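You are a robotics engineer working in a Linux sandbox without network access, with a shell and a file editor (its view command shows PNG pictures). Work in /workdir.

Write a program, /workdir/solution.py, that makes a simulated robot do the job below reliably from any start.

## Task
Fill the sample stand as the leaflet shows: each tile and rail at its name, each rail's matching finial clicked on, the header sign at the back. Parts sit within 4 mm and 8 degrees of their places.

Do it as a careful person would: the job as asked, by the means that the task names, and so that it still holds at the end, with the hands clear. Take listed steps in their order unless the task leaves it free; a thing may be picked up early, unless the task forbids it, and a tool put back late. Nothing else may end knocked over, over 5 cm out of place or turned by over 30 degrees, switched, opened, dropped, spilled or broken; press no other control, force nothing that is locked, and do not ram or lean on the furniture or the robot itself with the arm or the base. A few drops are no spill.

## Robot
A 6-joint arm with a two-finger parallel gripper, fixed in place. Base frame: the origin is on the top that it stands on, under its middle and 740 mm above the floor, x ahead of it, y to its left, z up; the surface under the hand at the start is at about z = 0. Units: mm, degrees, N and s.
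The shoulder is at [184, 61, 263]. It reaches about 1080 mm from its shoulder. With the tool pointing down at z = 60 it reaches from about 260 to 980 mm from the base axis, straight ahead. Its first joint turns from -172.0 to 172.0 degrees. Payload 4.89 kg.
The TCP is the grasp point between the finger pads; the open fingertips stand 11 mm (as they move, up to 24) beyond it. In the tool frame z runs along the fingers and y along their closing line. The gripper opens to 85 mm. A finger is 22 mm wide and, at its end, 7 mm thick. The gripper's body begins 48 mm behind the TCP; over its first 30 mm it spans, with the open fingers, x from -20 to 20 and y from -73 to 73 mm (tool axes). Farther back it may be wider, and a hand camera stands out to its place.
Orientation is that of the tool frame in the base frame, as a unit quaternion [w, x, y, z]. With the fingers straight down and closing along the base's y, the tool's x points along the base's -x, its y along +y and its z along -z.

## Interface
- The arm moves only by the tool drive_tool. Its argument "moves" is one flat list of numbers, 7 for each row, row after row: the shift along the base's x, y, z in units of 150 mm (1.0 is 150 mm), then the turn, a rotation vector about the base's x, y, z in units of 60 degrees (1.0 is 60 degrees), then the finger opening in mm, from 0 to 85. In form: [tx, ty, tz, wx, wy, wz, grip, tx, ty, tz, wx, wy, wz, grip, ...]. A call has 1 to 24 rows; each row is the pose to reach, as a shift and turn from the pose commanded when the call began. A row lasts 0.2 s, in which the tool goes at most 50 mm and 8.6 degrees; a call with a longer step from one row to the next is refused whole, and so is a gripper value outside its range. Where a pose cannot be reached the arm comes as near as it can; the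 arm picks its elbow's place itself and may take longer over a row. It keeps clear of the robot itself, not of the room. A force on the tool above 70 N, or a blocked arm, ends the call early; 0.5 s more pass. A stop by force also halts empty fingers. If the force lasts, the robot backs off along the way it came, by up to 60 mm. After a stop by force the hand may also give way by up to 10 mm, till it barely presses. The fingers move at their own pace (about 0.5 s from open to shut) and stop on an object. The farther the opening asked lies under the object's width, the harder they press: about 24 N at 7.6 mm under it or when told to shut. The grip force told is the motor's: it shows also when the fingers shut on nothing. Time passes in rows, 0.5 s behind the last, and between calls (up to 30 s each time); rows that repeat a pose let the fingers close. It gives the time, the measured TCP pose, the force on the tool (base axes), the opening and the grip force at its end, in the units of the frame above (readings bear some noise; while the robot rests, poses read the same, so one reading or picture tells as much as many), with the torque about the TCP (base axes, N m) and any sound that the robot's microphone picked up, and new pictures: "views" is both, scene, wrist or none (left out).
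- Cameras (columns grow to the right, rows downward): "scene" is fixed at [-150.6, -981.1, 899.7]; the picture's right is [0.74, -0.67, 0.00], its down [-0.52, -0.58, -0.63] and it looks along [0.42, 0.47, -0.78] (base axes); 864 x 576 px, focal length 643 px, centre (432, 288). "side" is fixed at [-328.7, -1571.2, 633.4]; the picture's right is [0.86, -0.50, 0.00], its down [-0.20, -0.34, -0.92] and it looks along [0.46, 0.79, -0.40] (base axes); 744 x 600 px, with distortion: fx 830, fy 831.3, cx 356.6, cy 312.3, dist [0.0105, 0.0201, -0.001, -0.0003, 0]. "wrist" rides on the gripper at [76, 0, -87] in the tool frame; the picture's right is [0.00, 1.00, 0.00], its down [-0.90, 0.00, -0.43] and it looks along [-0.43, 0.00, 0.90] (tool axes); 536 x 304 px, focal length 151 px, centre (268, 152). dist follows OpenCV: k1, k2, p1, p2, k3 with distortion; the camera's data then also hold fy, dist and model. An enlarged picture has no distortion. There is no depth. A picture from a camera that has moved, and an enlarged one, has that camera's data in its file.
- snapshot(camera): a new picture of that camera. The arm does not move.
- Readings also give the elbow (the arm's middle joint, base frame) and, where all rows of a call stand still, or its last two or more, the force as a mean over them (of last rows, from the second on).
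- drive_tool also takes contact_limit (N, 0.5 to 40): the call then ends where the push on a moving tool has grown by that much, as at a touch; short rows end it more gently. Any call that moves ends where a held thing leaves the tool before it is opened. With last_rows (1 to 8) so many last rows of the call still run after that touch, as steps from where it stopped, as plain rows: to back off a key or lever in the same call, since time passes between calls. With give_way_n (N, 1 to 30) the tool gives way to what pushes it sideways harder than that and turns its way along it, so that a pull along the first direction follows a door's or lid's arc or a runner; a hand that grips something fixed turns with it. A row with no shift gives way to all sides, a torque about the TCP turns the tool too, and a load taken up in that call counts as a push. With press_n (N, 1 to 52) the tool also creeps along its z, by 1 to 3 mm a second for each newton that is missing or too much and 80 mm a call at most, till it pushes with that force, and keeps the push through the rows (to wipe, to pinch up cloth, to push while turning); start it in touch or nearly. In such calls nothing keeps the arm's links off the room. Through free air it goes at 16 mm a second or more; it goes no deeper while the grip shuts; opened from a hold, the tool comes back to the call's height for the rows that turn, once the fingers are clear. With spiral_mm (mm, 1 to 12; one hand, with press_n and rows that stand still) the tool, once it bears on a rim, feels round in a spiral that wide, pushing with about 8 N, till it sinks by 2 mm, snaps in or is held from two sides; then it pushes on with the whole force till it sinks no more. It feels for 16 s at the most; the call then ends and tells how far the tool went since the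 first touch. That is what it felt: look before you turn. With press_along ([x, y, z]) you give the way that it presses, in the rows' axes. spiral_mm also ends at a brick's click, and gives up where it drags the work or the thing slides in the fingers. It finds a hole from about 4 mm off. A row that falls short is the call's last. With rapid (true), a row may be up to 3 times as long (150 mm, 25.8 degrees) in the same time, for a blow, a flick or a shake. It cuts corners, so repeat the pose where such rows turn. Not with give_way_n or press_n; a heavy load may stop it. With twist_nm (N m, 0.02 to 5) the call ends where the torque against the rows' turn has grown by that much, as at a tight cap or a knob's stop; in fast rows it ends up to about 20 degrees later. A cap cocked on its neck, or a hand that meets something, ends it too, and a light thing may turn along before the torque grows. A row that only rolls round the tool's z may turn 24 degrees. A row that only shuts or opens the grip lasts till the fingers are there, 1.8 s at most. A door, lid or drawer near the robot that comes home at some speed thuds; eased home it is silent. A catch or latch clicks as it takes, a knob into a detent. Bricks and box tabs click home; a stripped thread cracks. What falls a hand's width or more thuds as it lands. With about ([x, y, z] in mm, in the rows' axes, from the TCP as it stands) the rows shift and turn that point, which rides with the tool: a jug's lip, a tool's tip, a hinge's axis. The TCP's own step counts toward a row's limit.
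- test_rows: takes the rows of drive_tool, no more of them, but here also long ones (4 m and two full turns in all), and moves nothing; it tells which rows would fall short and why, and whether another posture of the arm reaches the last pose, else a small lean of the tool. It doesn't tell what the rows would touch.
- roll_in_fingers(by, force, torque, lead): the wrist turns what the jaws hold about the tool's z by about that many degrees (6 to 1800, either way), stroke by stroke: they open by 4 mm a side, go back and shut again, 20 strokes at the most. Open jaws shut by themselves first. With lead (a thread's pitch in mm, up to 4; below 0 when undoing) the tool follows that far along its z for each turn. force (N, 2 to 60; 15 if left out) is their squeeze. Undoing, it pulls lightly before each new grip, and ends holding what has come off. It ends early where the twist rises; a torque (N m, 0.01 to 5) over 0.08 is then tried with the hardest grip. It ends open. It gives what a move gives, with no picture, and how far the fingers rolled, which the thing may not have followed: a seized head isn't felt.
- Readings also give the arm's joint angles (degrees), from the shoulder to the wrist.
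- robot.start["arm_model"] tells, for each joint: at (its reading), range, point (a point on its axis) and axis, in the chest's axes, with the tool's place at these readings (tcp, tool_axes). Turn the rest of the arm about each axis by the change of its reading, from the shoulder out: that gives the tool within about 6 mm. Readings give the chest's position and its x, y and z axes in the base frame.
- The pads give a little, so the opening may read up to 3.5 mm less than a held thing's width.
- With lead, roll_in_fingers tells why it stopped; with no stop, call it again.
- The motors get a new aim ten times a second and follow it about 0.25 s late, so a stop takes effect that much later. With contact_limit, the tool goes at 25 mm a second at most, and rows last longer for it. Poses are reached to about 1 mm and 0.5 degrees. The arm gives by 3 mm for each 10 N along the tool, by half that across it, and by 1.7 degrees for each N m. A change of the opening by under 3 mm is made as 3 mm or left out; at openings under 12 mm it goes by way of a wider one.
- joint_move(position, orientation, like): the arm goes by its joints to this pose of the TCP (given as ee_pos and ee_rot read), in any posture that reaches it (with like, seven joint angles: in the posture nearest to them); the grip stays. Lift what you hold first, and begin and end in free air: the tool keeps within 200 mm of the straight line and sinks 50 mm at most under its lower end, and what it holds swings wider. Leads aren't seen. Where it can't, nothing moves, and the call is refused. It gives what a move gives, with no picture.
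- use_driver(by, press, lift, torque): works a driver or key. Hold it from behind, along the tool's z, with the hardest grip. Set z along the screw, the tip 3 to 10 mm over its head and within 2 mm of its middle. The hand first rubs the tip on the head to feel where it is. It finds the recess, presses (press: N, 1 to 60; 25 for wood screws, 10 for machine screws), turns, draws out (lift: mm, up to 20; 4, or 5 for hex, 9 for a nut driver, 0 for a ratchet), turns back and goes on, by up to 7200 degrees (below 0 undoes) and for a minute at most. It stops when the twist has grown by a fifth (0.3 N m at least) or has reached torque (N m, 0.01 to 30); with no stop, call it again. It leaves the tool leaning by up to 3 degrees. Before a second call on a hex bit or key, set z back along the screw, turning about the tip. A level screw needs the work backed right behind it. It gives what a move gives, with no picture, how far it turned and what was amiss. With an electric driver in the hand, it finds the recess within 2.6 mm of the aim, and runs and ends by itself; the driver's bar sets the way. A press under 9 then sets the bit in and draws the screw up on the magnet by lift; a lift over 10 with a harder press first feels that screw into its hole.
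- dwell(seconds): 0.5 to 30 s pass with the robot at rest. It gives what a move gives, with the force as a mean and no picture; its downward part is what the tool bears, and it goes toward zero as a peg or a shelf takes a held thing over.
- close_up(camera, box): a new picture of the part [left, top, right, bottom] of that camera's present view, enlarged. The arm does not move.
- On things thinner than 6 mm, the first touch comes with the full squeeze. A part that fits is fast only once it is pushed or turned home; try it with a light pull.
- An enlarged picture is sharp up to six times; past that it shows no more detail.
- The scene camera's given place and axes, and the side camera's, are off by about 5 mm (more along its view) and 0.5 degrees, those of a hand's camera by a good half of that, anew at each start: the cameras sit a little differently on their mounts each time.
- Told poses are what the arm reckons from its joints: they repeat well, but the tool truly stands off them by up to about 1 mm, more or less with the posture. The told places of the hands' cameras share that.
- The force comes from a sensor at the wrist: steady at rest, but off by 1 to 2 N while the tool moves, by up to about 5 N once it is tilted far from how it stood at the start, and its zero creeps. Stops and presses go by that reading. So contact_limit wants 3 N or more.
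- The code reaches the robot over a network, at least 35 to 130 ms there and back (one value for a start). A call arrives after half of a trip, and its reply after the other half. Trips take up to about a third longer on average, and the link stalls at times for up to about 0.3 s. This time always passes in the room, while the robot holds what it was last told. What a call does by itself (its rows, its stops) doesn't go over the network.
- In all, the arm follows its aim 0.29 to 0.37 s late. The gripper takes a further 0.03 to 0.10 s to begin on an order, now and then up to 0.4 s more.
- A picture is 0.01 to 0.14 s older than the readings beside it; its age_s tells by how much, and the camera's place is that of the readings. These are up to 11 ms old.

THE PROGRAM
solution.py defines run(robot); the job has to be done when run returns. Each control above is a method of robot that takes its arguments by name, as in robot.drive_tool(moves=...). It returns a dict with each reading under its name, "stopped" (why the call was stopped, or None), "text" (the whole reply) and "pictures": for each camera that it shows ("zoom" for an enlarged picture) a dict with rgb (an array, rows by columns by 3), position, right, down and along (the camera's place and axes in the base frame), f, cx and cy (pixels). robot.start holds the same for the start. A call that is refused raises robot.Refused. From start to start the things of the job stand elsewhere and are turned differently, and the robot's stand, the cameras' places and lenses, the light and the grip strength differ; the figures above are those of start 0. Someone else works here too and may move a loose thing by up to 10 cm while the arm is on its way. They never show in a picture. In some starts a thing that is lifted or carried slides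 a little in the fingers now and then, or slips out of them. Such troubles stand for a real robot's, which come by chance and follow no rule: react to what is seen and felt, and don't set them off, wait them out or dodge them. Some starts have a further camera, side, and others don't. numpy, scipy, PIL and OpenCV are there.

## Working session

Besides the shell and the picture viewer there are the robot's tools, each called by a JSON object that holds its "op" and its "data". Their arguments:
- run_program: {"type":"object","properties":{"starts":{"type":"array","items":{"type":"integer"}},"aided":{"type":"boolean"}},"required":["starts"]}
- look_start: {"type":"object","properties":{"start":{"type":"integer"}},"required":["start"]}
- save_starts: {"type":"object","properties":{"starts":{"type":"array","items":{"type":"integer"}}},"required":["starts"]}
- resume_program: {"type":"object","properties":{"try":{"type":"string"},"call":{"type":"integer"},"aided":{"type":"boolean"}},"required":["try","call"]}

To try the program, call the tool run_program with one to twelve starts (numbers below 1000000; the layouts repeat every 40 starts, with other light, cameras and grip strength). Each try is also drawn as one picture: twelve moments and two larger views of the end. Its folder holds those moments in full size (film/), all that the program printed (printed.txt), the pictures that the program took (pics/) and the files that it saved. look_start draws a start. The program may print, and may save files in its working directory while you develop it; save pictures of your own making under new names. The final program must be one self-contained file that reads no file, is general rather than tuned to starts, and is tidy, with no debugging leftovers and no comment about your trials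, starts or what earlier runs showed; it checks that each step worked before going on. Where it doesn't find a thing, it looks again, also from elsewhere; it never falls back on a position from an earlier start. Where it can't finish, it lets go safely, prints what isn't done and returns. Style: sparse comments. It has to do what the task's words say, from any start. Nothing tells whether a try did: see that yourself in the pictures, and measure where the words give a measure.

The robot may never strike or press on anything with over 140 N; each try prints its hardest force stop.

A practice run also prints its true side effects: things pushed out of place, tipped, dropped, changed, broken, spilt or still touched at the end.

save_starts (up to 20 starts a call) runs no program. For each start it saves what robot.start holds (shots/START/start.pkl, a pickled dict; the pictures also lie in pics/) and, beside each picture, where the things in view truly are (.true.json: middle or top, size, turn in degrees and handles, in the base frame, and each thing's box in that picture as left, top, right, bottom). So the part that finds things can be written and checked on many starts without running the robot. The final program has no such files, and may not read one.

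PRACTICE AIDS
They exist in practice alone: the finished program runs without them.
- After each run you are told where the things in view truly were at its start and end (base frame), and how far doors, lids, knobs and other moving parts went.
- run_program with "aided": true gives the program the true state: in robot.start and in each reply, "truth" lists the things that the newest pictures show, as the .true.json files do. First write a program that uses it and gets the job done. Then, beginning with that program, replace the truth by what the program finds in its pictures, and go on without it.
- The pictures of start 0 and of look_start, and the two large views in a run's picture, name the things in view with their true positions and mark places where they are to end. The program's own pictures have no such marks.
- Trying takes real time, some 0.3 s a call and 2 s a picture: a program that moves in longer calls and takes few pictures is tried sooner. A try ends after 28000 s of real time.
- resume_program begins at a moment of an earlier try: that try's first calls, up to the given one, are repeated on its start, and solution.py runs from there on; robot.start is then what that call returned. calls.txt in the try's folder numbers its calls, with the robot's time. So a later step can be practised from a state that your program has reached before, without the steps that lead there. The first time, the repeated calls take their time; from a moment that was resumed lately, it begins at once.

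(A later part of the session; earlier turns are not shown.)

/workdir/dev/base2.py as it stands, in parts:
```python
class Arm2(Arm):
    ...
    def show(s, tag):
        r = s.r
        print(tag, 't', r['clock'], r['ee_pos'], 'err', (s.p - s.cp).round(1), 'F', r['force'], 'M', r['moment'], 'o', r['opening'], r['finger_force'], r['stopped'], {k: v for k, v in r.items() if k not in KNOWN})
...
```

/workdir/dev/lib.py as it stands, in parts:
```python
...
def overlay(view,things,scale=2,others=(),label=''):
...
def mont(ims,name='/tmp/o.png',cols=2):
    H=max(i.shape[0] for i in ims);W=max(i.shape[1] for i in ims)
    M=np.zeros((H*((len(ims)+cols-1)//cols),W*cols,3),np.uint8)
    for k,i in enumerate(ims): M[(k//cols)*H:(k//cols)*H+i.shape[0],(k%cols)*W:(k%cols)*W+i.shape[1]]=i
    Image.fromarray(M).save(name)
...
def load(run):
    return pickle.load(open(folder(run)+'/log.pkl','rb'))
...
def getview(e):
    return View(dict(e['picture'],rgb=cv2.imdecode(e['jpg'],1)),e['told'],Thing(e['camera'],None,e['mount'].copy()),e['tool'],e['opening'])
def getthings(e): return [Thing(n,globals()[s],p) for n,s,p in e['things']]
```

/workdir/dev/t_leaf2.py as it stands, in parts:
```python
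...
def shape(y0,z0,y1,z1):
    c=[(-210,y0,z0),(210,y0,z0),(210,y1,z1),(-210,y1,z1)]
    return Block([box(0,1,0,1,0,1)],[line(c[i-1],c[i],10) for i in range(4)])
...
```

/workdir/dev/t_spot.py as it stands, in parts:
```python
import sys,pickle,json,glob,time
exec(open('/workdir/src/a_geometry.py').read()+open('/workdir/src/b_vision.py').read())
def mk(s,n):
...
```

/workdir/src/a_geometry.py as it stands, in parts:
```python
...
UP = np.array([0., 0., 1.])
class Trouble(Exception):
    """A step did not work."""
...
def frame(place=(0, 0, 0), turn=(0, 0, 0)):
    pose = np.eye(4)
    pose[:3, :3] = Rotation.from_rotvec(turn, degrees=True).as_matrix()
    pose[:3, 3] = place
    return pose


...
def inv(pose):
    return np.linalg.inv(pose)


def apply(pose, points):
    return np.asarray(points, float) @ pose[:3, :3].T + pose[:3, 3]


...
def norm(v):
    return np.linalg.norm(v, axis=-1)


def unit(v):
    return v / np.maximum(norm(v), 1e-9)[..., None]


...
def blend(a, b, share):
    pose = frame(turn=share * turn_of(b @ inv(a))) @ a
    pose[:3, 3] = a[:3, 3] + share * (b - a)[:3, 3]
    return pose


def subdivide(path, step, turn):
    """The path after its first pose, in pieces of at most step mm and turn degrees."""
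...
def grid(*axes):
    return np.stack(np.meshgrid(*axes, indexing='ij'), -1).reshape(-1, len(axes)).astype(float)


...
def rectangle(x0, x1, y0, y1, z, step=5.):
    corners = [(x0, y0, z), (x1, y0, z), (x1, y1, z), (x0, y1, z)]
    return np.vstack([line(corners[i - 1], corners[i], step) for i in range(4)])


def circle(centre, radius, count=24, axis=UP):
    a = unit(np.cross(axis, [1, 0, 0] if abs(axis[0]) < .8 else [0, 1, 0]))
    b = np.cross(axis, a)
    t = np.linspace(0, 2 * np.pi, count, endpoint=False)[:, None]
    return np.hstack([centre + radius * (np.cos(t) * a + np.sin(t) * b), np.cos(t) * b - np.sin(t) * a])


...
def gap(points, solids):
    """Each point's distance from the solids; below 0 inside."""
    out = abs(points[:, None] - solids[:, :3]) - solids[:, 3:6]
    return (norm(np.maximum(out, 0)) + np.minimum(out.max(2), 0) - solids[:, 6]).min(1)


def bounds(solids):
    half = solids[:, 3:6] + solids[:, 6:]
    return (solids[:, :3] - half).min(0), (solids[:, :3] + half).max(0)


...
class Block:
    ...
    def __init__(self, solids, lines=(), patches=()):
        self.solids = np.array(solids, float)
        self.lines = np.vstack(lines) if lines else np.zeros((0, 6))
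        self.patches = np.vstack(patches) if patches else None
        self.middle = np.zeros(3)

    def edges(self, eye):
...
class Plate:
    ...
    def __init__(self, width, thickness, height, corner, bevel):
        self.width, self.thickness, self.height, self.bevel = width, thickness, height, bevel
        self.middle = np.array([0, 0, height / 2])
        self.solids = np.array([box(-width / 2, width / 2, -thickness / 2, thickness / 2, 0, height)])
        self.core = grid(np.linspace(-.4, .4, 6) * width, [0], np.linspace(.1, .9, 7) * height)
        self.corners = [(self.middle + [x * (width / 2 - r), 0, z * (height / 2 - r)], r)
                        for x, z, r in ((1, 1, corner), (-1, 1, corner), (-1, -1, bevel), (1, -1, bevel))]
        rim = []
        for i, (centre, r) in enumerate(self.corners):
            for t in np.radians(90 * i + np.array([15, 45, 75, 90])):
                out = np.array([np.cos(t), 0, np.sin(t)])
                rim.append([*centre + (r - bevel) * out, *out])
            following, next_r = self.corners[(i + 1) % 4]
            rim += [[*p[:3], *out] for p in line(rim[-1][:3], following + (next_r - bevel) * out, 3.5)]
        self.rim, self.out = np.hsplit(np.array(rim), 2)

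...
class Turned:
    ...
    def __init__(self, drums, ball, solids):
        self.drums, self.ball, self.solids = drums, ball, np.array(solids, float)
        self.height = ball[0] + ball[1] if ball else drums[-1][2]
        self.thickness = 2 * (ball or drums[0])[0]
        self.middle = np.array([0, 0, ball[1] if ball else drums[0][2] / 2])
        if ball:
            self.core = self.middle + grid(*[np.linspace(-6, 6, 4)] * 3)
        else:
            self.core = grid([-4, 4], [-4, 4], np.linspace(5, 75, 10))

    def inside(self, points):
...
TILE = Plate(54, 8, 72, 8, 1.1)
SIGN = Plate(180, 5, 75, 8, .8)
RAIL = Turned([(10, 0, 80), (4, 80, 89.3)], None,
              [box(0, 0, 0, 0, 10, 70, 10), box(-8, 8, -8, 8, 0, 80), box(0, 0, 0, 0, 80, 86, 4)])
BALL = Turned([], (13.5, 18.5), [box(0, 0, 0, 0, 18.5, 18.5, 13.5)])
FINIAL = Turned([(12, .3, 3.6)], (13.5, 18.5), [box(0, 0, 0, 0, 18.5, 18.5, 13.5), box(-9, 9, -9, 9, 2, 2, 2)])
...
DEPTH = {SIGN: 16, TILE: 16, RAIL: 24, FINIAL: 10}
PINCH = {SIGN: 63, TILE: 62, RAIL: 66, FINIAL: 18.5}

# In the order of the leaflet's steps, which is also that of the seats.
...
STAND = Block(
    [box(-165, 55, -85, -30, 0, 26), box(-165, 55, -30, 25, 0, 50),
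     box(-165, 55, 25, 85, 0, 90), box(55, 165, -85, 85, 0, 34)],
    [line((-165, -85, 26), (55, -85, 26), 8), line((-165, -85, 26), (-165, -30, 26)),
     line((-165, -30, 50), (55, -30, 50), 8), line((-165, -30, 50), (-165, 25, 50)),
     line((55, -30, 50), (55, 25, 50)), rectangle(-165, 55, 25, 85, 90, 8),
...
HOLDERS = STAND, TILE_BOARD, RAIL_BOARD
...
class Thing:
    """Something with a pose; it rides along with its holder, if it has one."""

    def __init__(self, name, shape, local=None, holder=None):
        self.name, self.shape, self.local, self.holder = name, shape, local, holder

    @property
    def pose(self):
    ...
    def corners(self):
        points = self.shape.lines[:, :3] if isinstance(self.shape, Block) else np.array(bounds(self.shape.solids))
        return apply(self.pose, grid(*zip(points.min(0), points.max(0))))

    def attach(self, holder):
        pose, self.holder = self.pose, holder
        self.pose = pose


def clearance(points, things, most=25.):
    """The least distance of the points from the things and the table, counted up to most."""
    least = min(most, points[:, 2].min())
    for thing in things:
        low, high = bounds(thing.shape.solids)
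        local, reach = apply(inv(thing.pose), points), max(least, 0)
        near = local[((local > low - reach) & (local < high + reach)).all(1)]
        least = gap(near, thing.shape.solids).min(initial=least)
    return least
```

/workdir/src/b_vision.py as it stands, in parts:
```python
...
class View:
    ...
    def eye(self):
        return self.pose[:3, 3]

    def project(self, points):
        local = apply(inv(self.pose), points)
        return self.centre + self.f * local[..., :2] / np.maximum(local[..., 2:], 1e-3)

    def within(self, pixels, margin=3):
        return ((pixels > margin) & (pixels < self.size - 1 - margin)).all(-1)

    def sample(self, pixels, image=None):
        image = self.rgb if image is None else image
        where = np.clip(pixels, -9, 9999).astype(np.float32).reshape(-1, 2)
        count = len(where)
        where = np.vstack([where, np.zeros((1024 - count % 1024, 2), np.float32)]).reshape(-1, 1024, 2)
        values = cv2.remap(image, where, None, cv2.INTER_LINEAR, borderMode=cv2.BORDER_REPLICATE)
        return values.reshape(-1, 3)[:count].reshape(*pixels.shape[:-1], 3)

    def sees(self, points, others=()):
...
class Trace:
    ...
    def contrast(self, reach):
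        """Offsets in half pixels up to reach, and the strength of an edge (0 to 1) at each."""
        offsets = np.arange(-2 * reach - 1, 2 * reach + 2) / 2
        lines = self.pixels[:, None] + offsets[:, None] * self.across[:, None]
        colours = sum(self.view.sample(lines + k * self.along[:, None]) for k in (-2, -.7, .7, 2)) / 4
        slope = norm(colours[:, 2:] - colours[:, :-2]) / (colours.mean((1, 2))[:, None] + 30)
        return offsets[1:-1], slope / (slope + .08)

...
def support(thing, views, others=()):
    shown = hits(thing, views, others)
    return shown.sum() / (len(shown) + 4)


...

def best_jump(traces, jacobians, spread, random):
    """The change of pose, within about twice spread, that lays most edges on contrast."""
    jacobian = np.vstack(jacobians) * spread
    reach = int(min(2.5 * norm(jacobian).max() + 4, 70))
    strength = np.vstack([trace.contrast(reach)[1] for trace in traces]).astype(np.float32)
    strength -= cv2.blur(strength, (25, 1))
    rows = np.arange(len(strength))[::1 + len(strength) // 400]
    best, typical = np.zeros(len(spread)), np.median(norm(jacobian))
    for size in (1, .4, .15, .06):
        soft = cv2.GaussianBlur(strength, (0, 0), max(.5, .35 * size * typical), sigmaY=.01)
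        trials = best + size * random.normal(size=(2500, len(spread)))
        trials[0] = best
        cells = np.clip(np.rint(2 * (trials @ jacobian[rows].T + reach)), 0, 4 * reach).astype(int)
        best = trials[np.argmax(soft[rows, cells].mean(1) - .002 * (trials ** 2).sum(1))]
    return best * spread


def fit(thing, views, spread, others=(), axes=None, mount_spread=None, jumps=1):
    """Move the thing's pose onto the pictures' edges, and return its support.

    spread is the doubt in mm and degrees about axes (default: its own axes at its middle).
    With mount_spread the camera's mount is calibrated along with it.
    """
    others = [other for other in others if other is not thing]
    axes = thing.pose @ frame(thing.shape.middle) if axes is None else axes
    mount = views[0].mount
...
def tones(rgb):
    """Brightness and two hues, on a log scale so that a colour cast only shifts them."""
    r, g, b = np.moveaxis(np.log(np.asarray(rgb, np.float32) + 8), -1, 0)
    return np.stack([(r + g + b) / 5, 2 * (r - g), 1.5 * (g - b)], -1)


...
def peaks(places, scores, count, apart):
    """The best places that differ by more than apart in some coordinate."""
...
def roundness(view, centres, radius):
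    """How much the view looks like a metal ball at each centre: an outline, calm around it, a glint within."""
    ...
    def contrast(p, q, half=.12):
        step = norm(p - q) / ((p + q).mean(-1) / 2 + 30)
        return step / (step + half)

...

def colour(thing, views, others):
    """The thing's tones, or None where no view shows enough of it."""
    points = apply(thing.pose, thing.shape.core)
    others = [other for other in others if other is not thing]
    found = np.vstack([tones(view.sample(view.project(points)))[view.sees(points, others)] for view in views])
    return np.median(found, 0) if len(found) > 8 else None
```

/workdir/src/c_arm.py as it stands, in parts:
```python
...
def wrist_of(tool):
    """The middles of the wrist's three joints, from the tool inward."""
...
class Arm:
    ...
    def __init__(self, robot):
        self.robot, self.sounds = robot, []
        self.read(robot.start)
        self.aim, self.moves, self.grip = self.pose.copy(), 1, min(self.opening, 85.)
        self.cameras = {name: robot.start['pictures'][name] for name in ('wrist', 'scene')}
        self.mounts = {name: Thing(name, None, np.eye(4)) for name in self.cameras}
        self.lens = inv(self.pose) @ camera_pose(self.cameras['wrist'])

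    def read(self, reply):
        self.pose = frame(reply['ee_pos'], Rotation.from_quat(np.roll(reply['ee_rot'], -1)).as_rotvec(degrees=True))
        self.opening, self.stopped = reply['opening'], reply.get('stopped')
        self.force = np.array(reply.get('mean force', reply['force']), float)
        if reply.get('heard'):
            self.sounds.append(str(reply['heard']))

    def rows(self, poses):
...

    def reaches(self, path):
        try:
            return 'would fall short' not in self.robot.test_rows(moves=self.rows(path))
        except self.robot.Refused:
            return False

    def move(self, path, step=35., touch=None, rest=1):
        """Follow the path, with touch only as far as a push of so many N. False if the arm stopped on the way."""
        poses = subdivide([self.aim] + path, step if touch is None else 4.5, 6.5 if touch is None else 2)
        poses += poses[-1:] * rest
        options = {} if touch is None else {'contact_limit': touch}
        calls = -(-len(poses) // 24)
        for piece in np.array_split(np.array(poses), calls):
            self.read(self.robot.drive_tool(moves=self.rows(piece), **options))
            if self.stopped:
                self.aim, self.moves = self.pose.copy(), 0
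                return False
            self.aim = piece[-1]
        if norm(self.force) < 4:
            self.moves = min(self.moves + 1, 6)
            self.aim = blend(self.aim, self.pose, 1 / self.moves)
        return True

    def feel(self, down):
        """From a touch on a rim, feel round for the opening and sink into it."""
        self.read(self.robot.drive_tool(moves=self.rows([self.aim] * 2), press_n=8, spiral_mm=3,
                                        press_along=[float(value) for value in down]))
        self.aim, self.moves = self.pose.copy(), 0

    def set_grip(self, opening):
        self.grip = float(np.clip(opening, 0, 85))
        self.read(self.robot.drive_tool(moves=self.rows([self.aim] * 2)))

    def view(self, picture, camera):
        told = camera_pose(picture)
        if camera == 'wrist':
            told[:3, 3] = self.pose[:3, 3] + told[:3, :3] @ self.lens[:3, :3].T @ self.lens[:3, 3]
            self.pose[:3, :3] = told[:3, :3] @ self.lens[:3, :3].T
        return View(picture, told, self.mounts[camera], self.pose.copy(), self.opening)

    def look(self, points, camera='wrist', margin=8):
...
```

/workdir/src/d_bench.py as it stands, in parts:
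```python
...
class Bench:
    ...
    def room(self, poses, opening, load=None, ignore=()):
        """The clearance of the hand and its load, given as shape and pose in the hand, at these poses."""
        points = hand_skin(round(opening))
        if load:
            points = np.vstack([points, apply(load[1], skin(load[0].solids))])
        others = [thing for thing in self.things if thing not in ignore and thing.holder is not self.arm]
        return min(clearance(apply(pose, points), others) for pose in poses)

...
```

```bash
cd /workdir; grep -h -o "stopped in row.*" runs/010_start65/trace.txt | cut -c1-140| sort | uniq -c | sort -rn | head -3; tail -8 runs/010_start65/trace.txt | cut -c1-220; ls runs/010_start65/film | tail -4; python3 - <<'E'
exec(open('/workdir/dev/lib.py').read())
ims=[]
for r in ('10:40','10:41','10:54','10:65','10:74','10:75'):
    L=load(r)
    for i,e in enumerate(L):
        th=getthings(e)
        for t in th:
            if t.name=='header sign':
                v=getview(e); loc=apply(inv(t.pose),v.eye); p=v.project(t.middle)
                if loc[1]>60 and loc[1]>.35*norm(loc) and v.within(p,60) and len(ims)<6 and e['who']!='sight':
                    ims.append(overlay(v,[],560/v.size[0],label=f'{r} {i} {e["who"]}')); break
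        else: continue
        break
mont(ims,cols=3)
E
```

```text
      2 stopped in row 8: the held thing left the tool; the commanded pose is now the measured one
      1 stopped in row 8: the held thing left the tool; the commanded pose is now the measured one [ 377.1 -280.3  135.2] F [ 0.  -0.9 -0.9] o 0.0
      1 stopped in row 14: the force on the tool changed by as much as was asked; the commanded pose now lies on the r [ 412.8 -312.2   91.3] F [ 0.
[359]  fit is_seated copper rail v[82] 0.94 d[0.19 0.03 0.22] [-0.34 -0.02 -0.  ]
[359] seated copper rail True [0.15 0.12 0.22] yaw 29.9 up [-0.19  0.28]
[362]  fit fetch brass rail v[83] 0.92 d[-0.27 -0.09 -0.09] [0.03 0.19 0.  ]
[368] fetched brass rail o 20.1 lean [-0.27  0.24  0.  ] roll 6 6.1
[371]   stop: stopped in row 8: the held thing left the tool; the commanded pose is now the measured one [ 377.1 -280.3  135.2] F [ 0.  -0.9 -0.9] o 0.0
brass rail: the arm stopped on its way: stopped in row 8: the held thing left the tool; the commanded pose is now the measured one
Not done: the arm stopped on its way: stopped in row 8: the held thing left the tool; the commanded pose is now the measured one
[371] END real 260 cpu 68
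08_218s.png
09_274s.png
10_322s.png
11_371s.pngTraceback (most recent call last):
  File "<stdin>", line 14, in <module>
  File "<string>", line 15, in mont
ValueError: max() iterable argument is empty
```

View /tmp/o.png

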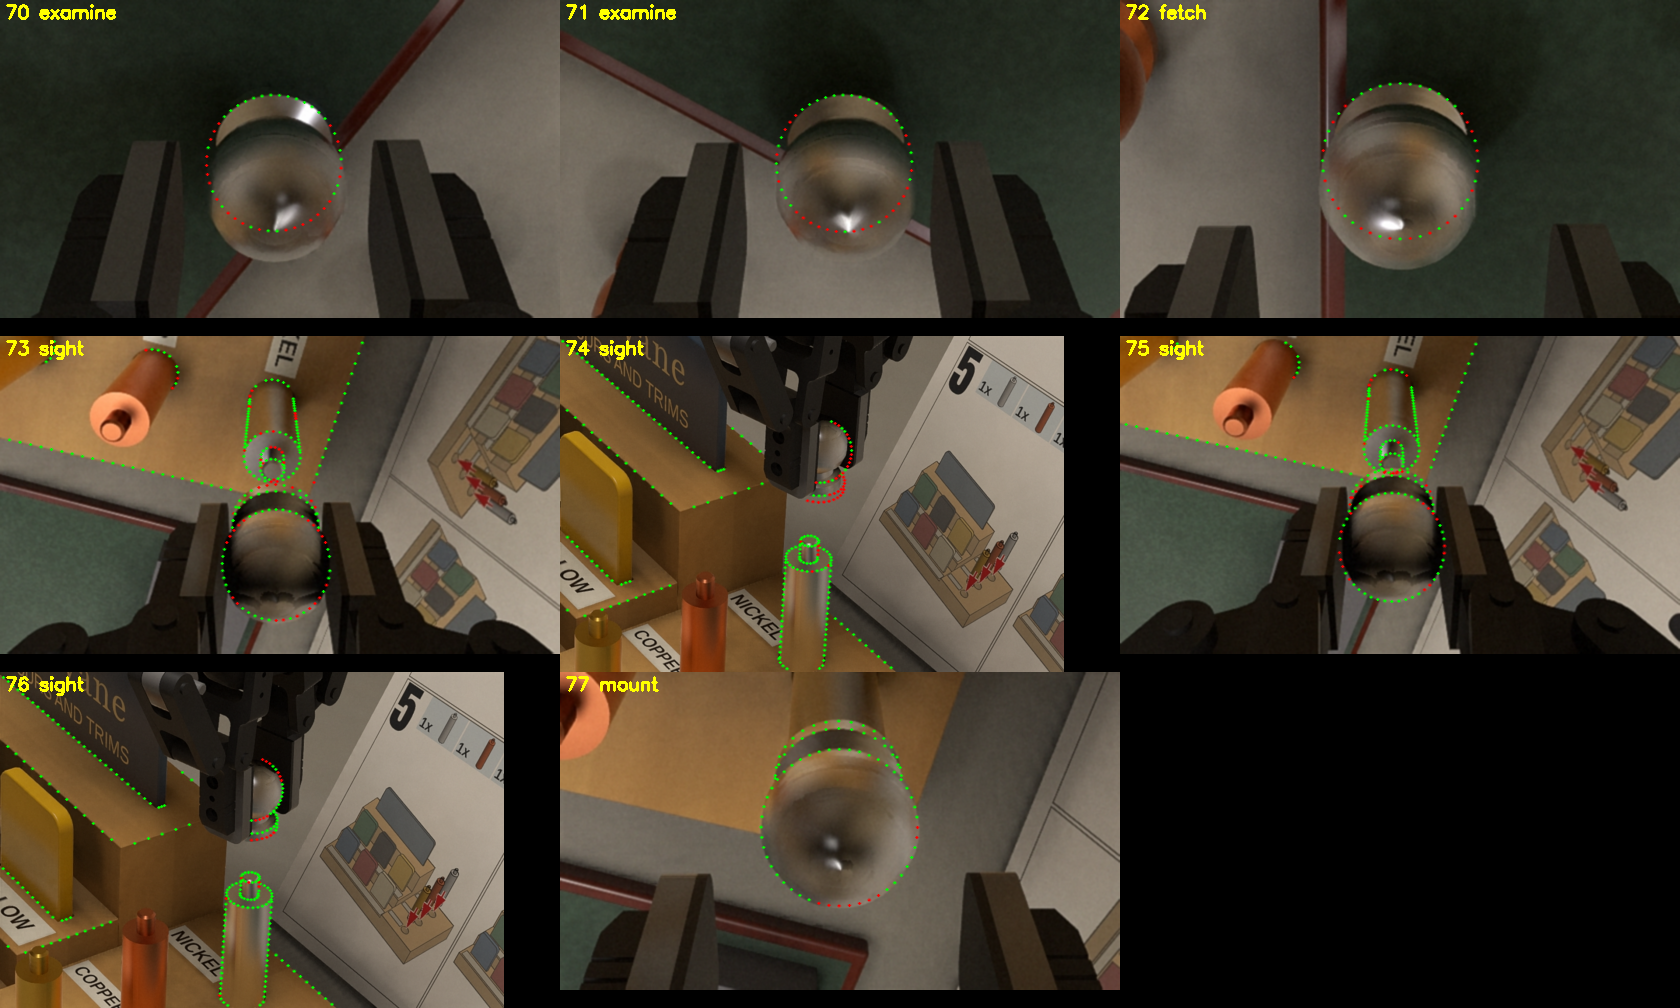

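View /workdir/runs/010_start65/film.png

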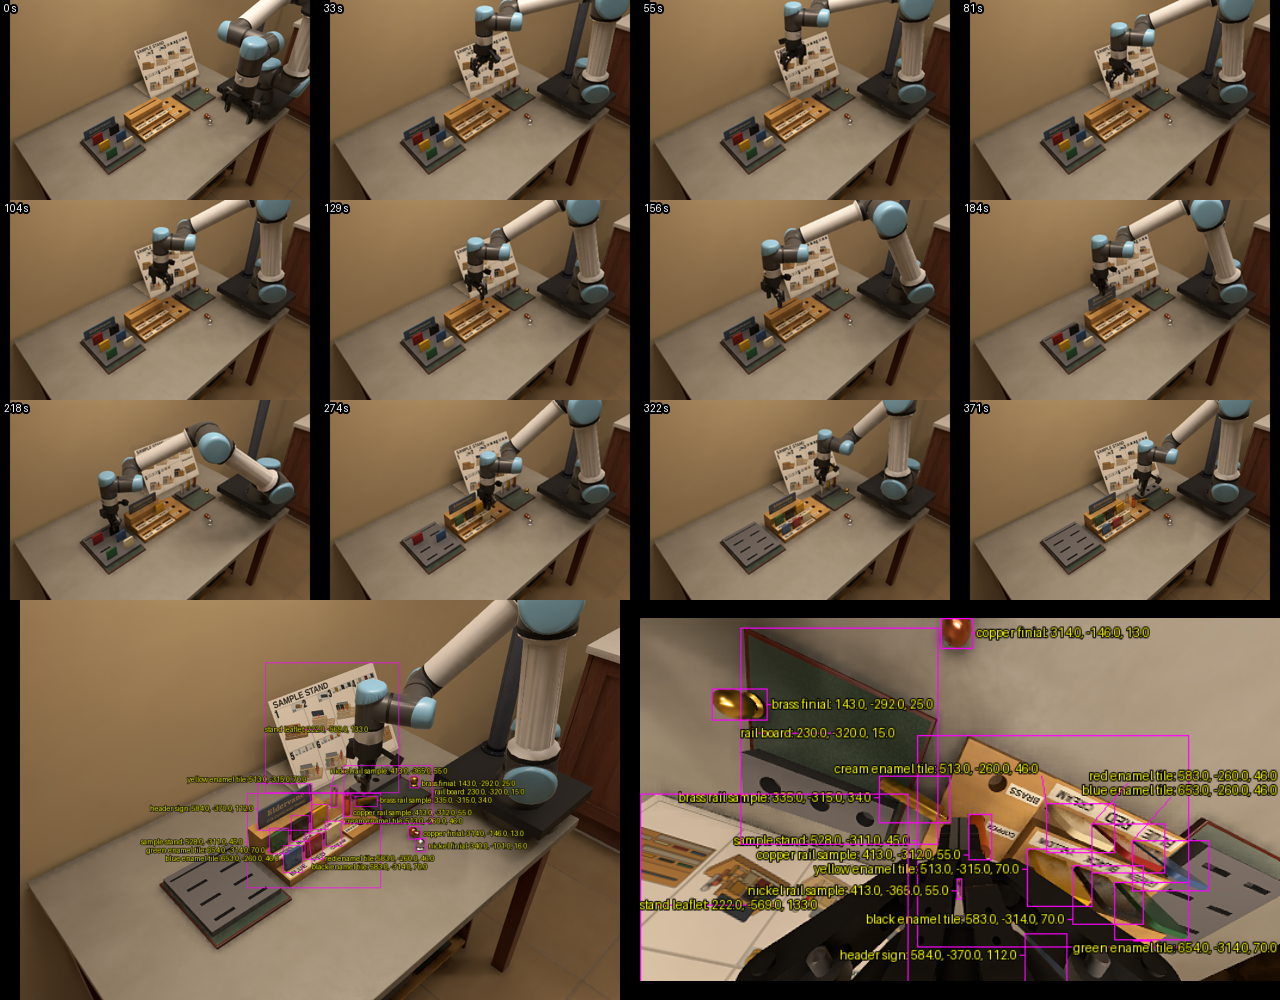

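```bash
cd /workdir; python3 - <<'E'
exec(open('/workdir/dev/lib.py').read())
for r in ('10:40','10:41','10:54','10:65','10:74','10:75'):
    L=load(r); last={}
    print(r)
    for i,e in enumerate(L):
        for t in e['truth'] or []:
            if t['name'] in ('sample stand','tile board','rail board','stand leaflet') or 'finial' in t['name']:
                c=np.r_[t['centre'],t['yaw']]
                if t['name'] in last and norm(c[:3]-last[t['name']][:3])>1.5 and c[2]<50 and last[t['name']][2]<50: print('  ',i,e['who'],e['clock'],t['name'],last[t['name']],c,'hand',e['tool'][:3,3])
                last[t['name']]=c
E
grep -E "calibrate|located" runs/010_start65/trace.txt | cut -c1-170
```

```text
10:40
10:41
   41 mount 192.0 sample stand [ 520. -300.   45. -180.] [ 518. -300.   45. -180.] hand [ 571.8 -299.4  150.7]
10:54
10:65
10:74
10:75
[21] located stand True [ 525.24 -309.13    7.97] yaw -179.9 up [0.38 0.34]
[27] located tile board True [ 825.09 -321.75   -1.01] yaw 179.8 up [0.05 0.04]
[27] located rail board True [ 218.54 -324.89    1.72] yaw 179.8 up [0.54 0.64]
[27] located leaflet False [668.95 131.8   -0.16] yaw 180.0 up [0.06 0.09]
[51] located leaflet False [665.62 131.79  -0.13] yaw -180.0 up [-0.02  0.07]
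[64] located leaflet False [621.29 131.86  -0.04] yaw 180.0 up [-0. -0.]
[74] located leaflet True [ 208.99 -489.75   -0.88] yaw 177.6 up [0.2  0.15]
[81]  fit calibrate stand v[29] 0.68 d[ 10.53   2.53 -10.51] [-0.4   0.51  0.05]
[86]  fit calibrate stand v[30] 0.69 d[ 0.87 -0.85 -0.18] [-0.01 -0.05 -0.03]
[95]  fit calibrate stand v[31] 0.69 d[ 0.52  1.35 -0.1 ] [ 0.06 -0.07 -0.01]
[108]  fit calibrate stand v[32] 0.67 d[ 6.51 -0.98 -0.14] [ 0.14 -0.15  0.02]
[108]  fit calibrate stand v[29, 30, 31, 32] 0.66 d[-1.44  0.33 -0.11] [ 0.05 -0.05 -0.05] mount [ 0.18  0.08 -2.48] [-0.14 -0.2  -0.03]
[108] calibrated False [ 508.18 -311.59   -0.11] yaw -180.0 up [0.05 0.05] white [0. 0. 0.]
[118] located stand True [ 524.44 -310.05    7.  ] yaw -180.0 up [0.43 0.4 ]
[123]  fit calibrate stand v[36] 0.99 d[-3.59  1.58 -7.1 ] [-0.26  0.3   0.01]
[128]  fit calibrate stand v[37] 0.96 d[ 0.11 -0.17  0.  ] [0.01 0.31 0.01]
[138]  fit calibrate stand v[38] 0.96 d[-0.23 -0.03 -0.06] [-0.29 -0.39  0.02]
[150]  fit calibrate stand v[39] 0.98 d[-0.15  0.22  0.1 ] [ 0.22  0.31 -0.02]
[150]  fit calibrate stand v[36, 37, 38, 39] 0.98 d[ 0.17 -0.09  0.  ] [0.08 0.02 0.16] mount [-0.47  0.71 -2.43] [-0.03 -0.05 -0.12]
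[150] calibrated True [ 528.08 -311.59    0.  ] yaw -179.8 up [-0.02  0.08] white [-0.04  0.32  0.23]
```

```bash
cd /workdir; cat > dev/t_jump.py <<'E'
exec(open('/workdir/dev/lib.py').read())
old_jump=best_jump
def new_jump(traces, jacobians, spread, random):
    jacobian = np.vstack(jacobians) * spread
    reach = int(min(2.5 * norm(jacobian).max() + 4, 70))
    strength = np.vstack([trace.contrast(reach)[1] for trace in traces]).astype(np.float32)
    strength -= cv2.blur(strength, (25, 1))
    rows = np.arange(len(strength))[::1 + len(strength) // 300]
    best, typical = np.zeros((1, len(spread))), np.median(norm(jacobian))
    for size, keep in SCHED:
        soft = cv2.GaussianBlur(strength, (0, 0), max(.5, K * size * typical), sigmaY=.01)
        trials = best[:, None] + size * random.normal(size=(N // len(best), len(spread))) * SIG
        trials[:, 0] = best
        cells = np.clip(np.rint(2 * (trials @ jacobian[rows].T + reach)), 0, 4 * reach).astype(int)
        scores = soft[rows, cells].mean(-1) - .002 * (trials ** 2).sum(-1)
        if len(best) == 1:
            best = trials[0, np.argsort(-scores[0])[:keep]]
        else:
            best = trials[np.arange(len(best)), scores.argmax(1)][np.argsort(-scores.max(1))[:keep]]
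    return best[0] * spread
cases=[]
for r in ('10:40','10:41','10:54','10:65','10:74','10:75'):
    L=load(r)
    idx=[i for i,e in enumerate(L) if e['who']=='calibrate'][-4:]
    for i in idx:
        v=getview(L[i]); cases.append((v,L[i]['fits'][-1][2]))
def test(name,jumps=2):
    rng=np.random.default_rng(1); ok=n=0; t0=time.time()
    for v,pose in cases:
        for k in range(4):
            th=Thing('s',STAND,pose@frame(rng.uniform(-1,1,3)*[9,9,8],rng.uniform(-1,1,3)*[.5,.5,1.5]))
            s=fit(th,[v],[4,4,3,.5,.5,1],jumps=jumps); n+=1; ok+=norm((th.pose-pose)[:2,3])<4
    print(name,ok,n,round((time.time()-t0)/n,2))
test('old')
best_jump=new_jump
for SCHED,K,N,SIG in ((((1,12),(.5,8),(.25,5),(.12,3),(.06,1)),.35,2500,1),(((1,12),(.5,8),(.25,5),(.12,3),(.06,1)),.5,2500,1.2),(((1,20),(.6,12),(.35,8),(.2,5),(.1,1)),.3,2500,1.2)):
    test(str((SCHED,K,N,SIG)))
E
python3 dev/t_jump.py
```

```text
old 75 96 0.15
(((1, 12), (0.5, 8), (0.25, 5), (0.12, 3), (0.06, 1)), 0.35, 2500, 1) 77 96 0.17
(((1, 12), (0.5, 8), (0.25, 5), (0.12, 3), (0.06, 1)), 0.5, 2500, 1.2) 80 96 0.15
(((1, 20), (0.6, 12), (0.35, 8), (0.2, 5), (0.1, 1)), 0.3, 2500, 1.2) 80 96 0.16
```

```bash
cd /workdir; python3 - <<'E'
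s=open('dev/t_jump.py').read()
a=s.index('def new_jump'); b=s.index('cases=[]')
s=s[:a]+'''def new_jump(traces, jacobians, spread, random):
    jacobian = np.vstack(jacobians) * spread
    reach = int(min(3 * norm(jacobian).max() + 4, 70))
    strength = np.vstack([trace.contrast(reach)[1] for trace in traces]).astype(np.float32)
    strength -= cv2.blur(strength, (25, 1))
    rows = np.arange(len(strength))[::1 + len(strength) // 400]
    best, typical = np.zeros(len(spread)), np.median(norm(jacobian))
    slides = np.kron(np.diag(spread > 1e-3), np.linspace(-3, 3, 81)[:, None])
    for size in SCHED:
        soft = cv2.GaussianBlur(strength, (0, 0), max(.5, K * size * typical), sigmaY=.01)
        for steps in (size * random.normal(size=(N, len(spread))), slides):
            trials = np.vstack([best, best + steps])
            cells = np.clip(np.rint(2 * (trials @ jacobian[rows].T + reach)), 0, 4 * reach).astype(int)
            best = trials[np.argmax(soft[rows, cells].mean(1) - P * (trials ** 2).sum(1))]
    return best * spread
'''+s[b:]
s=s[:s.index("test('old')")]+'''best_jump=new_jump
for SCHED,K,N,P in (((1,.4,.15,.06),.35,2000,.002),((1,.5,.25,.12,.06),.35,1500,.001),((1,.5,.25,.12,.06),.5,1500,.001),((1,.5,.25,.12,.06),.5,1500,.0005)):
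    test(str((SCHED,K,N,P)))
'''
open('dev/t_jump.py','w').write(s)
E
python3 dev/t_jump.py
```

```text
((1, 0.4, 0.15, 0.06), 0.35, 2000, 0.002) 80 96 0.15
((1, 0.5, 0.25, 0.12, 0.06), 0.35, 1500, 0.001) 79 96 0.16
((1, 0.5, 0.25, 0.12, 0.06), 0.5, 1500, 0.001) 79 96 0.15
((1, 0.5, 0.25, 0.12, 0.06), 0.5, 1500, 0.0005) 80 96 0.14
```

```bash
cd /workdir; cat >> dev/t_jump.py <<'E'
rng=np.random.default_rng(1)
for j,(v,pose) in enumerate(cases):
    for k in range(4):
        d=rng.uniform(-1,1,3)*[9,9,8]; r=rng.uniform(-1,1,3)*[.5,.5,1.5]
        th=Thing('s',STAND,pose@frame(d,r))
        s=fit(th,[v],[4,4,3,.5,.5,1],jumps=2)
        if norm((th.pose-pose)[:2,3])>=4: print(j,k,d,round(s,2),(inv(pose)@th.pose)[:3,3],round(support(Thing('s',STAND,pose),[v]),2))
E
python3 dev/t_jump.py | tail -17
```

```text
((1, 0.5, 0.25, 0.12, 0.06), 0.5, 1500, 0.0005) 80 96 0.1
4 0 [-7.09  2.4  -1.91] 0.99 [ 1.83 -4.13  0.96] 0.13
4 1 [6.61 2.38 4.96] 0.99 [ 1.84 -4.16  0.97] 0.13
4 2 [ 8.93 -4.62 -3.89] 0.99 [ 1.84 -4.18  0.93] 0.13
4 3 [ 3.56 -6.68 -1.98] 0.99 [ 1.84 -4.16  0.95] 0.13
5 0 [1.56 6.11 3.62] 0.88 [4.06 1.36 0.88] 0.21
5 1 [-7.02 -5.34 -3.46] 0.88 [4.06 1.34 0.82] 0.21
5 2 [8.49 4.94 4.66] 0.88 [4.07 1.39 0.89] 0.21
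5 3 [ 3.41  0.01 -6.77] 0.88 [4.07 1.36 0.79] 0.21
6 0 [ 0.11  5.13 -3.28] 0.92 [-4.04 -1.6   0.83] 0.09
6 1 [ 8.37 -1.77 -3.28] 0.91 [-4.02 -1.61  0.81] 0.09
6 2 [-5.62 -1.94 -4.29] 0.9 [-4.05 -1.6   0.83] 0.09
6 3 [2.25 3.49 0.34] 0.9 [-4.02 -1.63  0.8 ] 0.09
7 0 [-5.38  8.79  4.13] 0.98 [-1.8   4.19  0.62] 0.1
7 1 [-2.13  0.07 -7.73] 0.98 [-1.8   4.18  0.58] 0.1
7 2 [ 4.47 -1.03 -4.65] 0.98 [-1.8   4.19  0.58] 0.1
7 3 [ 8.98 -4.28  5.58] 0.98 [-1.79  4.19  0.62] 0.1
```

```bash
cd /workdir; cp -r src /tmp/src_v1; python3 - <<'E'
def sub(s, old, new):
    assert s.count(old) == 1, (s.count(old), old)
    return s.replace(old, new)

s=open('src/a_geometry.py').read()
s=sub(s,'''        self.core = grid(np.linspace(-.4, .4, 6) * width, [0], np.linspace(.1, .9, 7) * height)
''','''        self.core = grid(np.linspace(-.4, .4, 6) * width, [0], np.linspace(.1, .9, 7) * height)
        self.hull = self.middle + grid(np.linspace(-.5, .5, width // 14 + 2) * width, [-thickness / 2, thickness / 2],
                                       np.linspace(-.5, .5, 6) * height)
''')
s=sub(s,'''        self.height = ball[0] + ball[1] if ball else drums[-1][2]
        self.thickness = 2 * (ball or drums[0])[0]
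        self.middle = np.array([0, 0, ball[1] if ball else drums[0][2] / 2])
        if ball:
            self.core = self.middle + grid(*[np.linspace(-6, 6, 4)] * 3)
        else:
            self.core = grid([-4, 4], [-4, 4], np.linspace(5, 75, 10))
''','''        self.width = self.thickness = 2 * (ball or drums[0])[0]
        self.height = 2 * ball[1] if ball else drums[0][2]
        self.middle = np.array([0, 0, self.height / 2])
        rings = [(r, z) for r, z0, z1 in drums for z in np.linspace(z0, z1, int(z1 - z0) // 16 + 2)]
        if ball:
            rings += [(ball[0] * np.cos(t), ball[1] + ball[0] * np.sin(t)) for t in np.linspace(-1.5, 1.5, 7)]
        self.hull = np.vstack([circle((0, 0, z), r, 8)[:, :3] for r, z in rings])
        self.core = self.middle + (grid(*[np.linspace(-6, 6, 4)] * 3) if ball else
                                   grid([-4, 4], [-4, 4], np.linspace(-35, 35, 10)))
''')
s=sub(s,'''PINCH = {SIGN: 63, TILE: 62, RAIL: 66, FINIAL: 18.5}
''','''SPINS = {SIGN: [0], TILE: [0, 180], RAIL: range(0, 360, 15), FINIAL: range(0, 360, 15)}
''')
s=sub(s,'''    def __init__(self, name, shape, local=None, holder=None):
        self.name, self.shape, self.local, self.holder = name, shape, local, holder
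''','''    def __init__(self, name, shape, local=None, holder=None):
        self.name, self.shape, self.local, self.holder = name, shape, local, holder
        self.tone = self.seat = self.berth = None
''')
s=sub(s,'''        points = self.shape.lines[:, :3] if isinstance(self.shape, Block) else np.array(bounds(self.shape.solids))
        return apply(self.pose, grid(*zip(points.min(0), points.max(0))))
''','''        return apply(self.pose, grid(*zip(self.shape.hull.min(0), self.shape.hull.max(0))))

    @property
    def hull(self):
        return apply(self.pose, self.shape.hull)
''')
s=sub(s,'''        self.middle = np.zeros(3)
''','''        self.middle, self.hull = np.zeros(3), self.lines[:, :3]
''')
a=s.index('def clearance')
s=s[:a]+'''def gaps(points, things, most=25.):
    """Each point's distance from the things and the table, counted up to most."""
    least = np.minimum(points[:, 2], most)
    for thing in things:
        low, high = bounds(thing.shape.solids)
        local = apply(inv(thing.pose), points)
        near = ((local > low - most) & (local < high + most)).all(1)
        least[near] = np.minimum(least[near], gap(local[near], thing.shape.solids))
    return least


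def relief(spots, things, radius):
    """The lowest places over the spots at which a ball of about this radius has room."""
    points = np.c_[spots[:, :2], np.full(len(spots), float(radius))]
    crowded = np.ones(len(points), bool)
    for _ in range(55):
        crowded[crowded] = gaps(points[crowded], things, radius) < radius - 1.5
        points[crowded, 2] += 3
    return points
'''
open('src/a_geometry.py','w').write(s)

s=open('src/b_vision.py').read()
a=s.index('def best_jump'); b=s.index('def fit(')
s=s[:a]+'''def best_jump(traces, jacobians, spread, random):
    """The change of pose, within about twice spread, that lays most edges on contrast."""
    jacobian = np.vstack(jacobians) * spread
    reach = int(min(3 * norm(jacobian).max() + 4, 70))
    strength = np.vstack([trace.contrast(reach)[1] for trace in traces]).astype(np.float32)
    strength -= cv2.blur(strength, (25, 1))
    rows = np.arange(len(strength))[::1 + len(strength) // 400]
    best, typical = np.zeros(len(spread)), np.median(norm(jacobian))
    slides = np.kron(np.eye(len(spread))[spread > 1e-3], np.linspace(-3, 3, 81)[:, None])
    for size in (1, .5, .25, .12, .06):
        soft = cv2.GaussianBlur(strength, (0, 0), max(.5, .4 * size * typical), sigmaY=.01)
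        for steps in (size * random.normal(size=(1200, len(spread))), slides):
            trials = np.vstack([best, best + steps])
            cells = np.clip(np.rint(2 * (trials @ jacobian[rows].T + reach)), 0, 4 * reach).astype(int)
            best = trials[np.argmax(soft[rows, cells].mean(1) - .002 * (trials ** 2).sum(1))]
    return best * spread


'''+s[b:]
s=sub(s,'''def colour(thing, views, others):''','''def ball_guesses(views, centre, half, things):
    """Poses round the centre at which the views show something like a finial; the likeliest first."""
    steps = np.arange(-half, half, 2.5)
    holders = [thing for thing in things if thing.shape in HOLDERS]
    points = relief(centre[:2] + grid(steps, steps), holders, 13) + 3 * UP
    points = points[gaps(points, things) > 8]
    seen = [view.sees(points, things) for view in views]
    scores = sum(roundness(view, points, 13.5) * mask for view, mask in zip(views, seen)) / (sum(seen) + .3)
    found = []
    for point, score in peaks(points, scores, 12, 16):
        ball = Thing('ball', BALL, frame(point - BALL.middle))
        found.append((score + fit(ball, views, [1.5, 1.5, 3, 0, 0, 0], things), ball.pose))
    return sorted(found, key=lambda item: -item[0])


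class Search:
    """Random trials for the pose of a tile, rail or sign that lies anyhow round the centre."""

    def __init__(self, part, views, centre, half, things):
        self.part, self.views, self.things = part, views, things
        steps = np.arange(-half, half, 3.)
        self.count, self.origin = len(steps), centre[:2] - half
        self.ground = relief(centre[:2] + grid(steps, steps), things, 2) - 2 * UP
        self.seen = [view.sees(self.ground + 8 * UP, things) for view in views]
        self.images = [cv2.GaussianBlur(tones(view.rgb), (0, 0), 1) for view in views]
        x, z = part.shape.width / 2, part.shape.height / 2
        border = rectangle(-x, x, -z, z, 0, 13)[:, [0, 2, 1]]
        outward = np.sign(border) * (abs(border) == [x, 0, z])
        self.probes = np.vstack([border - 4 * outward, border + 6 * outward])

    def cells(self, points):
        index = np.clip(np.rint((points[..., :2] - self.origin) / 3), 0, self.count - 1).astype(int)
        return index[..., 0] * self.count + index[..., 1]

    def lift(self, places, turns):
        """How far each trial has to rise to rest on the table or the things."""
        hull = places[:, None] + (self.part.shape.hull - self.part.shape.middle) @ turns.transpose(0, 2, 1)
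        return (self.ground[self.cells(hull), 2] - hull[..., 2]).max(1)

    def score(self, places, turns):
        """High where the part's colour lies inside its outline and another one outside."""
        total, weight = 0, .3
        for view, image, seen in zip(self.views, self.images, self.seen):
            axes = turns.transpose(0, 2, 1).copy()
            if self.part.shape is RAIL:
                axes[:, 0] = unit(np.cross(axes[:, 2], view.eye - places))
            points = places[:, None] + self.probes @ axes
            inner, outer = np.split(view.sample(view.project(points), image), 2, 1)
            mask = np.minimum(*np.split(seen[self.cells(points)], 2, 1))
            mean = (inner * mask[..., None]).sum(1, keepdims=True) / (mask.sum(1)[:, None, None] + 1e-6)
            step, uneven = (d / (d + .15) for d in (norm(inner - outer), norm(inner - mean)))
            total += ((step - .5 * uneven - .5 * off_colour(mean, self.part.tone)) * mask).mean(1)
            weight += mask.mean(1)
        return total / weight - .01 * np.maximum(abs(self.lift(places, turns)) - 4, 0)

    def guesses(self):
        """The likeliest poses, each with the share of its edges that the views show."""
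        random, size = np.random.default_rng(0), 60000
        off = sum(off_colour(view.sample(view.project(self.ground + 12 * UP), image), self.part.tone) * seen
                  for view, image, seen in zip(self.views, self.images, self.seen))
        odds = np.exp(-(off + .2) / (sum(self.seen) + .3) / .12) * (self.ground[:, 2] < 120)
        places = random.choice(self.ground, size, p=odds / odds.sum()) + random.normal(size=(size, 3)) * 10
        tilts = random.uniform(0, 90, size) * (random.random(size) < .7)
        angles = np.c_[random.uniform(0, 360, size), 90 - tilts, random.uniform(0, 360, size)]
        turns = Rotation.from_euler('ZXY', angles, degrees=True).as_matrix()
        places[:, 2] += self.lift(places, turns)
        scores = self.score(places, turns)
        for keep, spread in ((150, 7), (60, 5), (30, 3), (15, 2), (8, 1)):
            best = np.repeat(np.argsort(-scores)[:keep], 12000 // keep)
            noise = random.normal(size=(len(best), 6)) * spread * (random.random((len(best), 6)) < .6)
            places = places[best] + noise[:, :3]
            turns = Rotation.from_rotvec(noise[:, 3:] * 60 / self.part.shape.height * 2, degrees=True).as_matrix() @ turns[best]
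            scores = self.score(places, turns)
            best = scores.reshape(keep, -1).argmax(1) + np.arange(keep) * (12000 // keep)
            places, turns, scores = places[best], turns[best], scores[best]
        found = []
        for place, turn, score in zip(places, turns, scores):
            pose = frame(place)
            pose[:3, :3] = turn
            trial = Thing(self.part.name, self.part.shape, pose @ frame(-self.part.shape.middle))
            found.append((score + fit(trial, self.views, [3, 3, 3, 4, 4, 4], self.things, jumps=2), trial.pose))
        return sorted(found, key=lambda item: -item[0])


def off_colour(found, wanted):
    return norm((found - wanted) * [.5, 1, 1])


def colour(thing, views, others):''')
open('src/b_vision.py','w').write(s)

s=open('src/c_arm.py').read()
s=sub(s,"        self.robot, self.sounds = robot, []\n","        self.robot, self.load, self.snaps, self.beyond = robot, None, 0, []\n")
s=sub(s,'''        if reply.get('heard'):
            self.sounds.append(str(reply['heard']))
''','''        self.snaps += any(word in str(reply.get('heard')) for word in ('snap', 'click'))
''')
a=s.index('    def reaches'); b=s.index('    def view(')
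s=s[:a]+'''    def reaches(self, path):
        """Whether the arm can follow the path. Wrist places that it could not reach from here are not asked again."""
        wrist = wrist_of(path[-1])[0]
        if any(norm(wrist - place) < 15 for place in self.beyond):
            return False
        try:
            if 'would fall short' not in str(self.robot.test_rows(moves=self.rows(path))['text']):
                return True
        except self.robot.Refused:
            return False
        self.beyond.append(wrist)
        return False

    def drive(self, poses, **options):
        self.read(self.robot.drive_tool(moves=self.rows(poses), **options))
        self.aim, self.beyond = poses[-1], []
        if self.stopped or 'press_n' in options:
            self.aim, self.moves = self.pose.copy(), 0
        if self.load and (self.opening < 1.5 or 'left the tool' in str(self.stopped)):
            self.let_go(None)
            raise Trouble('it slipped out of the fingers')
        return not self.stopped

    def move(self, path, step=35., touch=None):
        """Follow the path, with touch only as far as a push of so many N. False if the arm stopped on the way."""
        poses = subdivide([self.aim] + path, step if touch is None else 4.5, 6.5 if touch is None else 2)
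        poses += poses[-1:]
        options = {} if touch is None else {'contact_limit': touch}
        if not all(self.drive(piece, **options) for piece in np.array_split(np.array(poses), -(-len(poses) // 24))):
            return False
        if norm(self.force) < 4:
            self.moves = min(self.moves + 1, 6)
            self.aim = blend(self.aim, self.pose, 1 / self.moves)
        return True

    def feel(self, down):
        """From a touch on a rim, feel round for the opening and sink into it."""
        self.drive([self.aim] * 2, press_n=8, spiral_mm=3, press_along=[float(value) for value in down])

    def set_grip(self, opening):
        self.grip = float(np.clip(opening, 0, 85))
        self.drive([self.aim] * 2)

    def let_go(self, holder):
        self.load.attach(holder)
        self.load = None

'''+s[b:]
open('src/c_arm.py','w').write(s)
E
python3 - <<'E'
import pickle
out=pickle.load(open('/workdir/runs/011_start1/reach.pkl','rb'))
print([t[:330] for _,t,_ in out if 'short' in t][:1])
E
```

```text
['{\'stopped\': None, \'text\': "would fall short: row 6, 7, 8, 9, 10 (row 6: the arm would meet the robot\'s body; short by 25.0 mm and 6.0 degrees; no clear posture reaches the last pose from here)", \'would fall short\': "row 6, 7, 8, 9, 10 (row 6: the arm would meet the robot\'s body; short by 25.0 mm and 6.0 degrees; no clear posture']
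```

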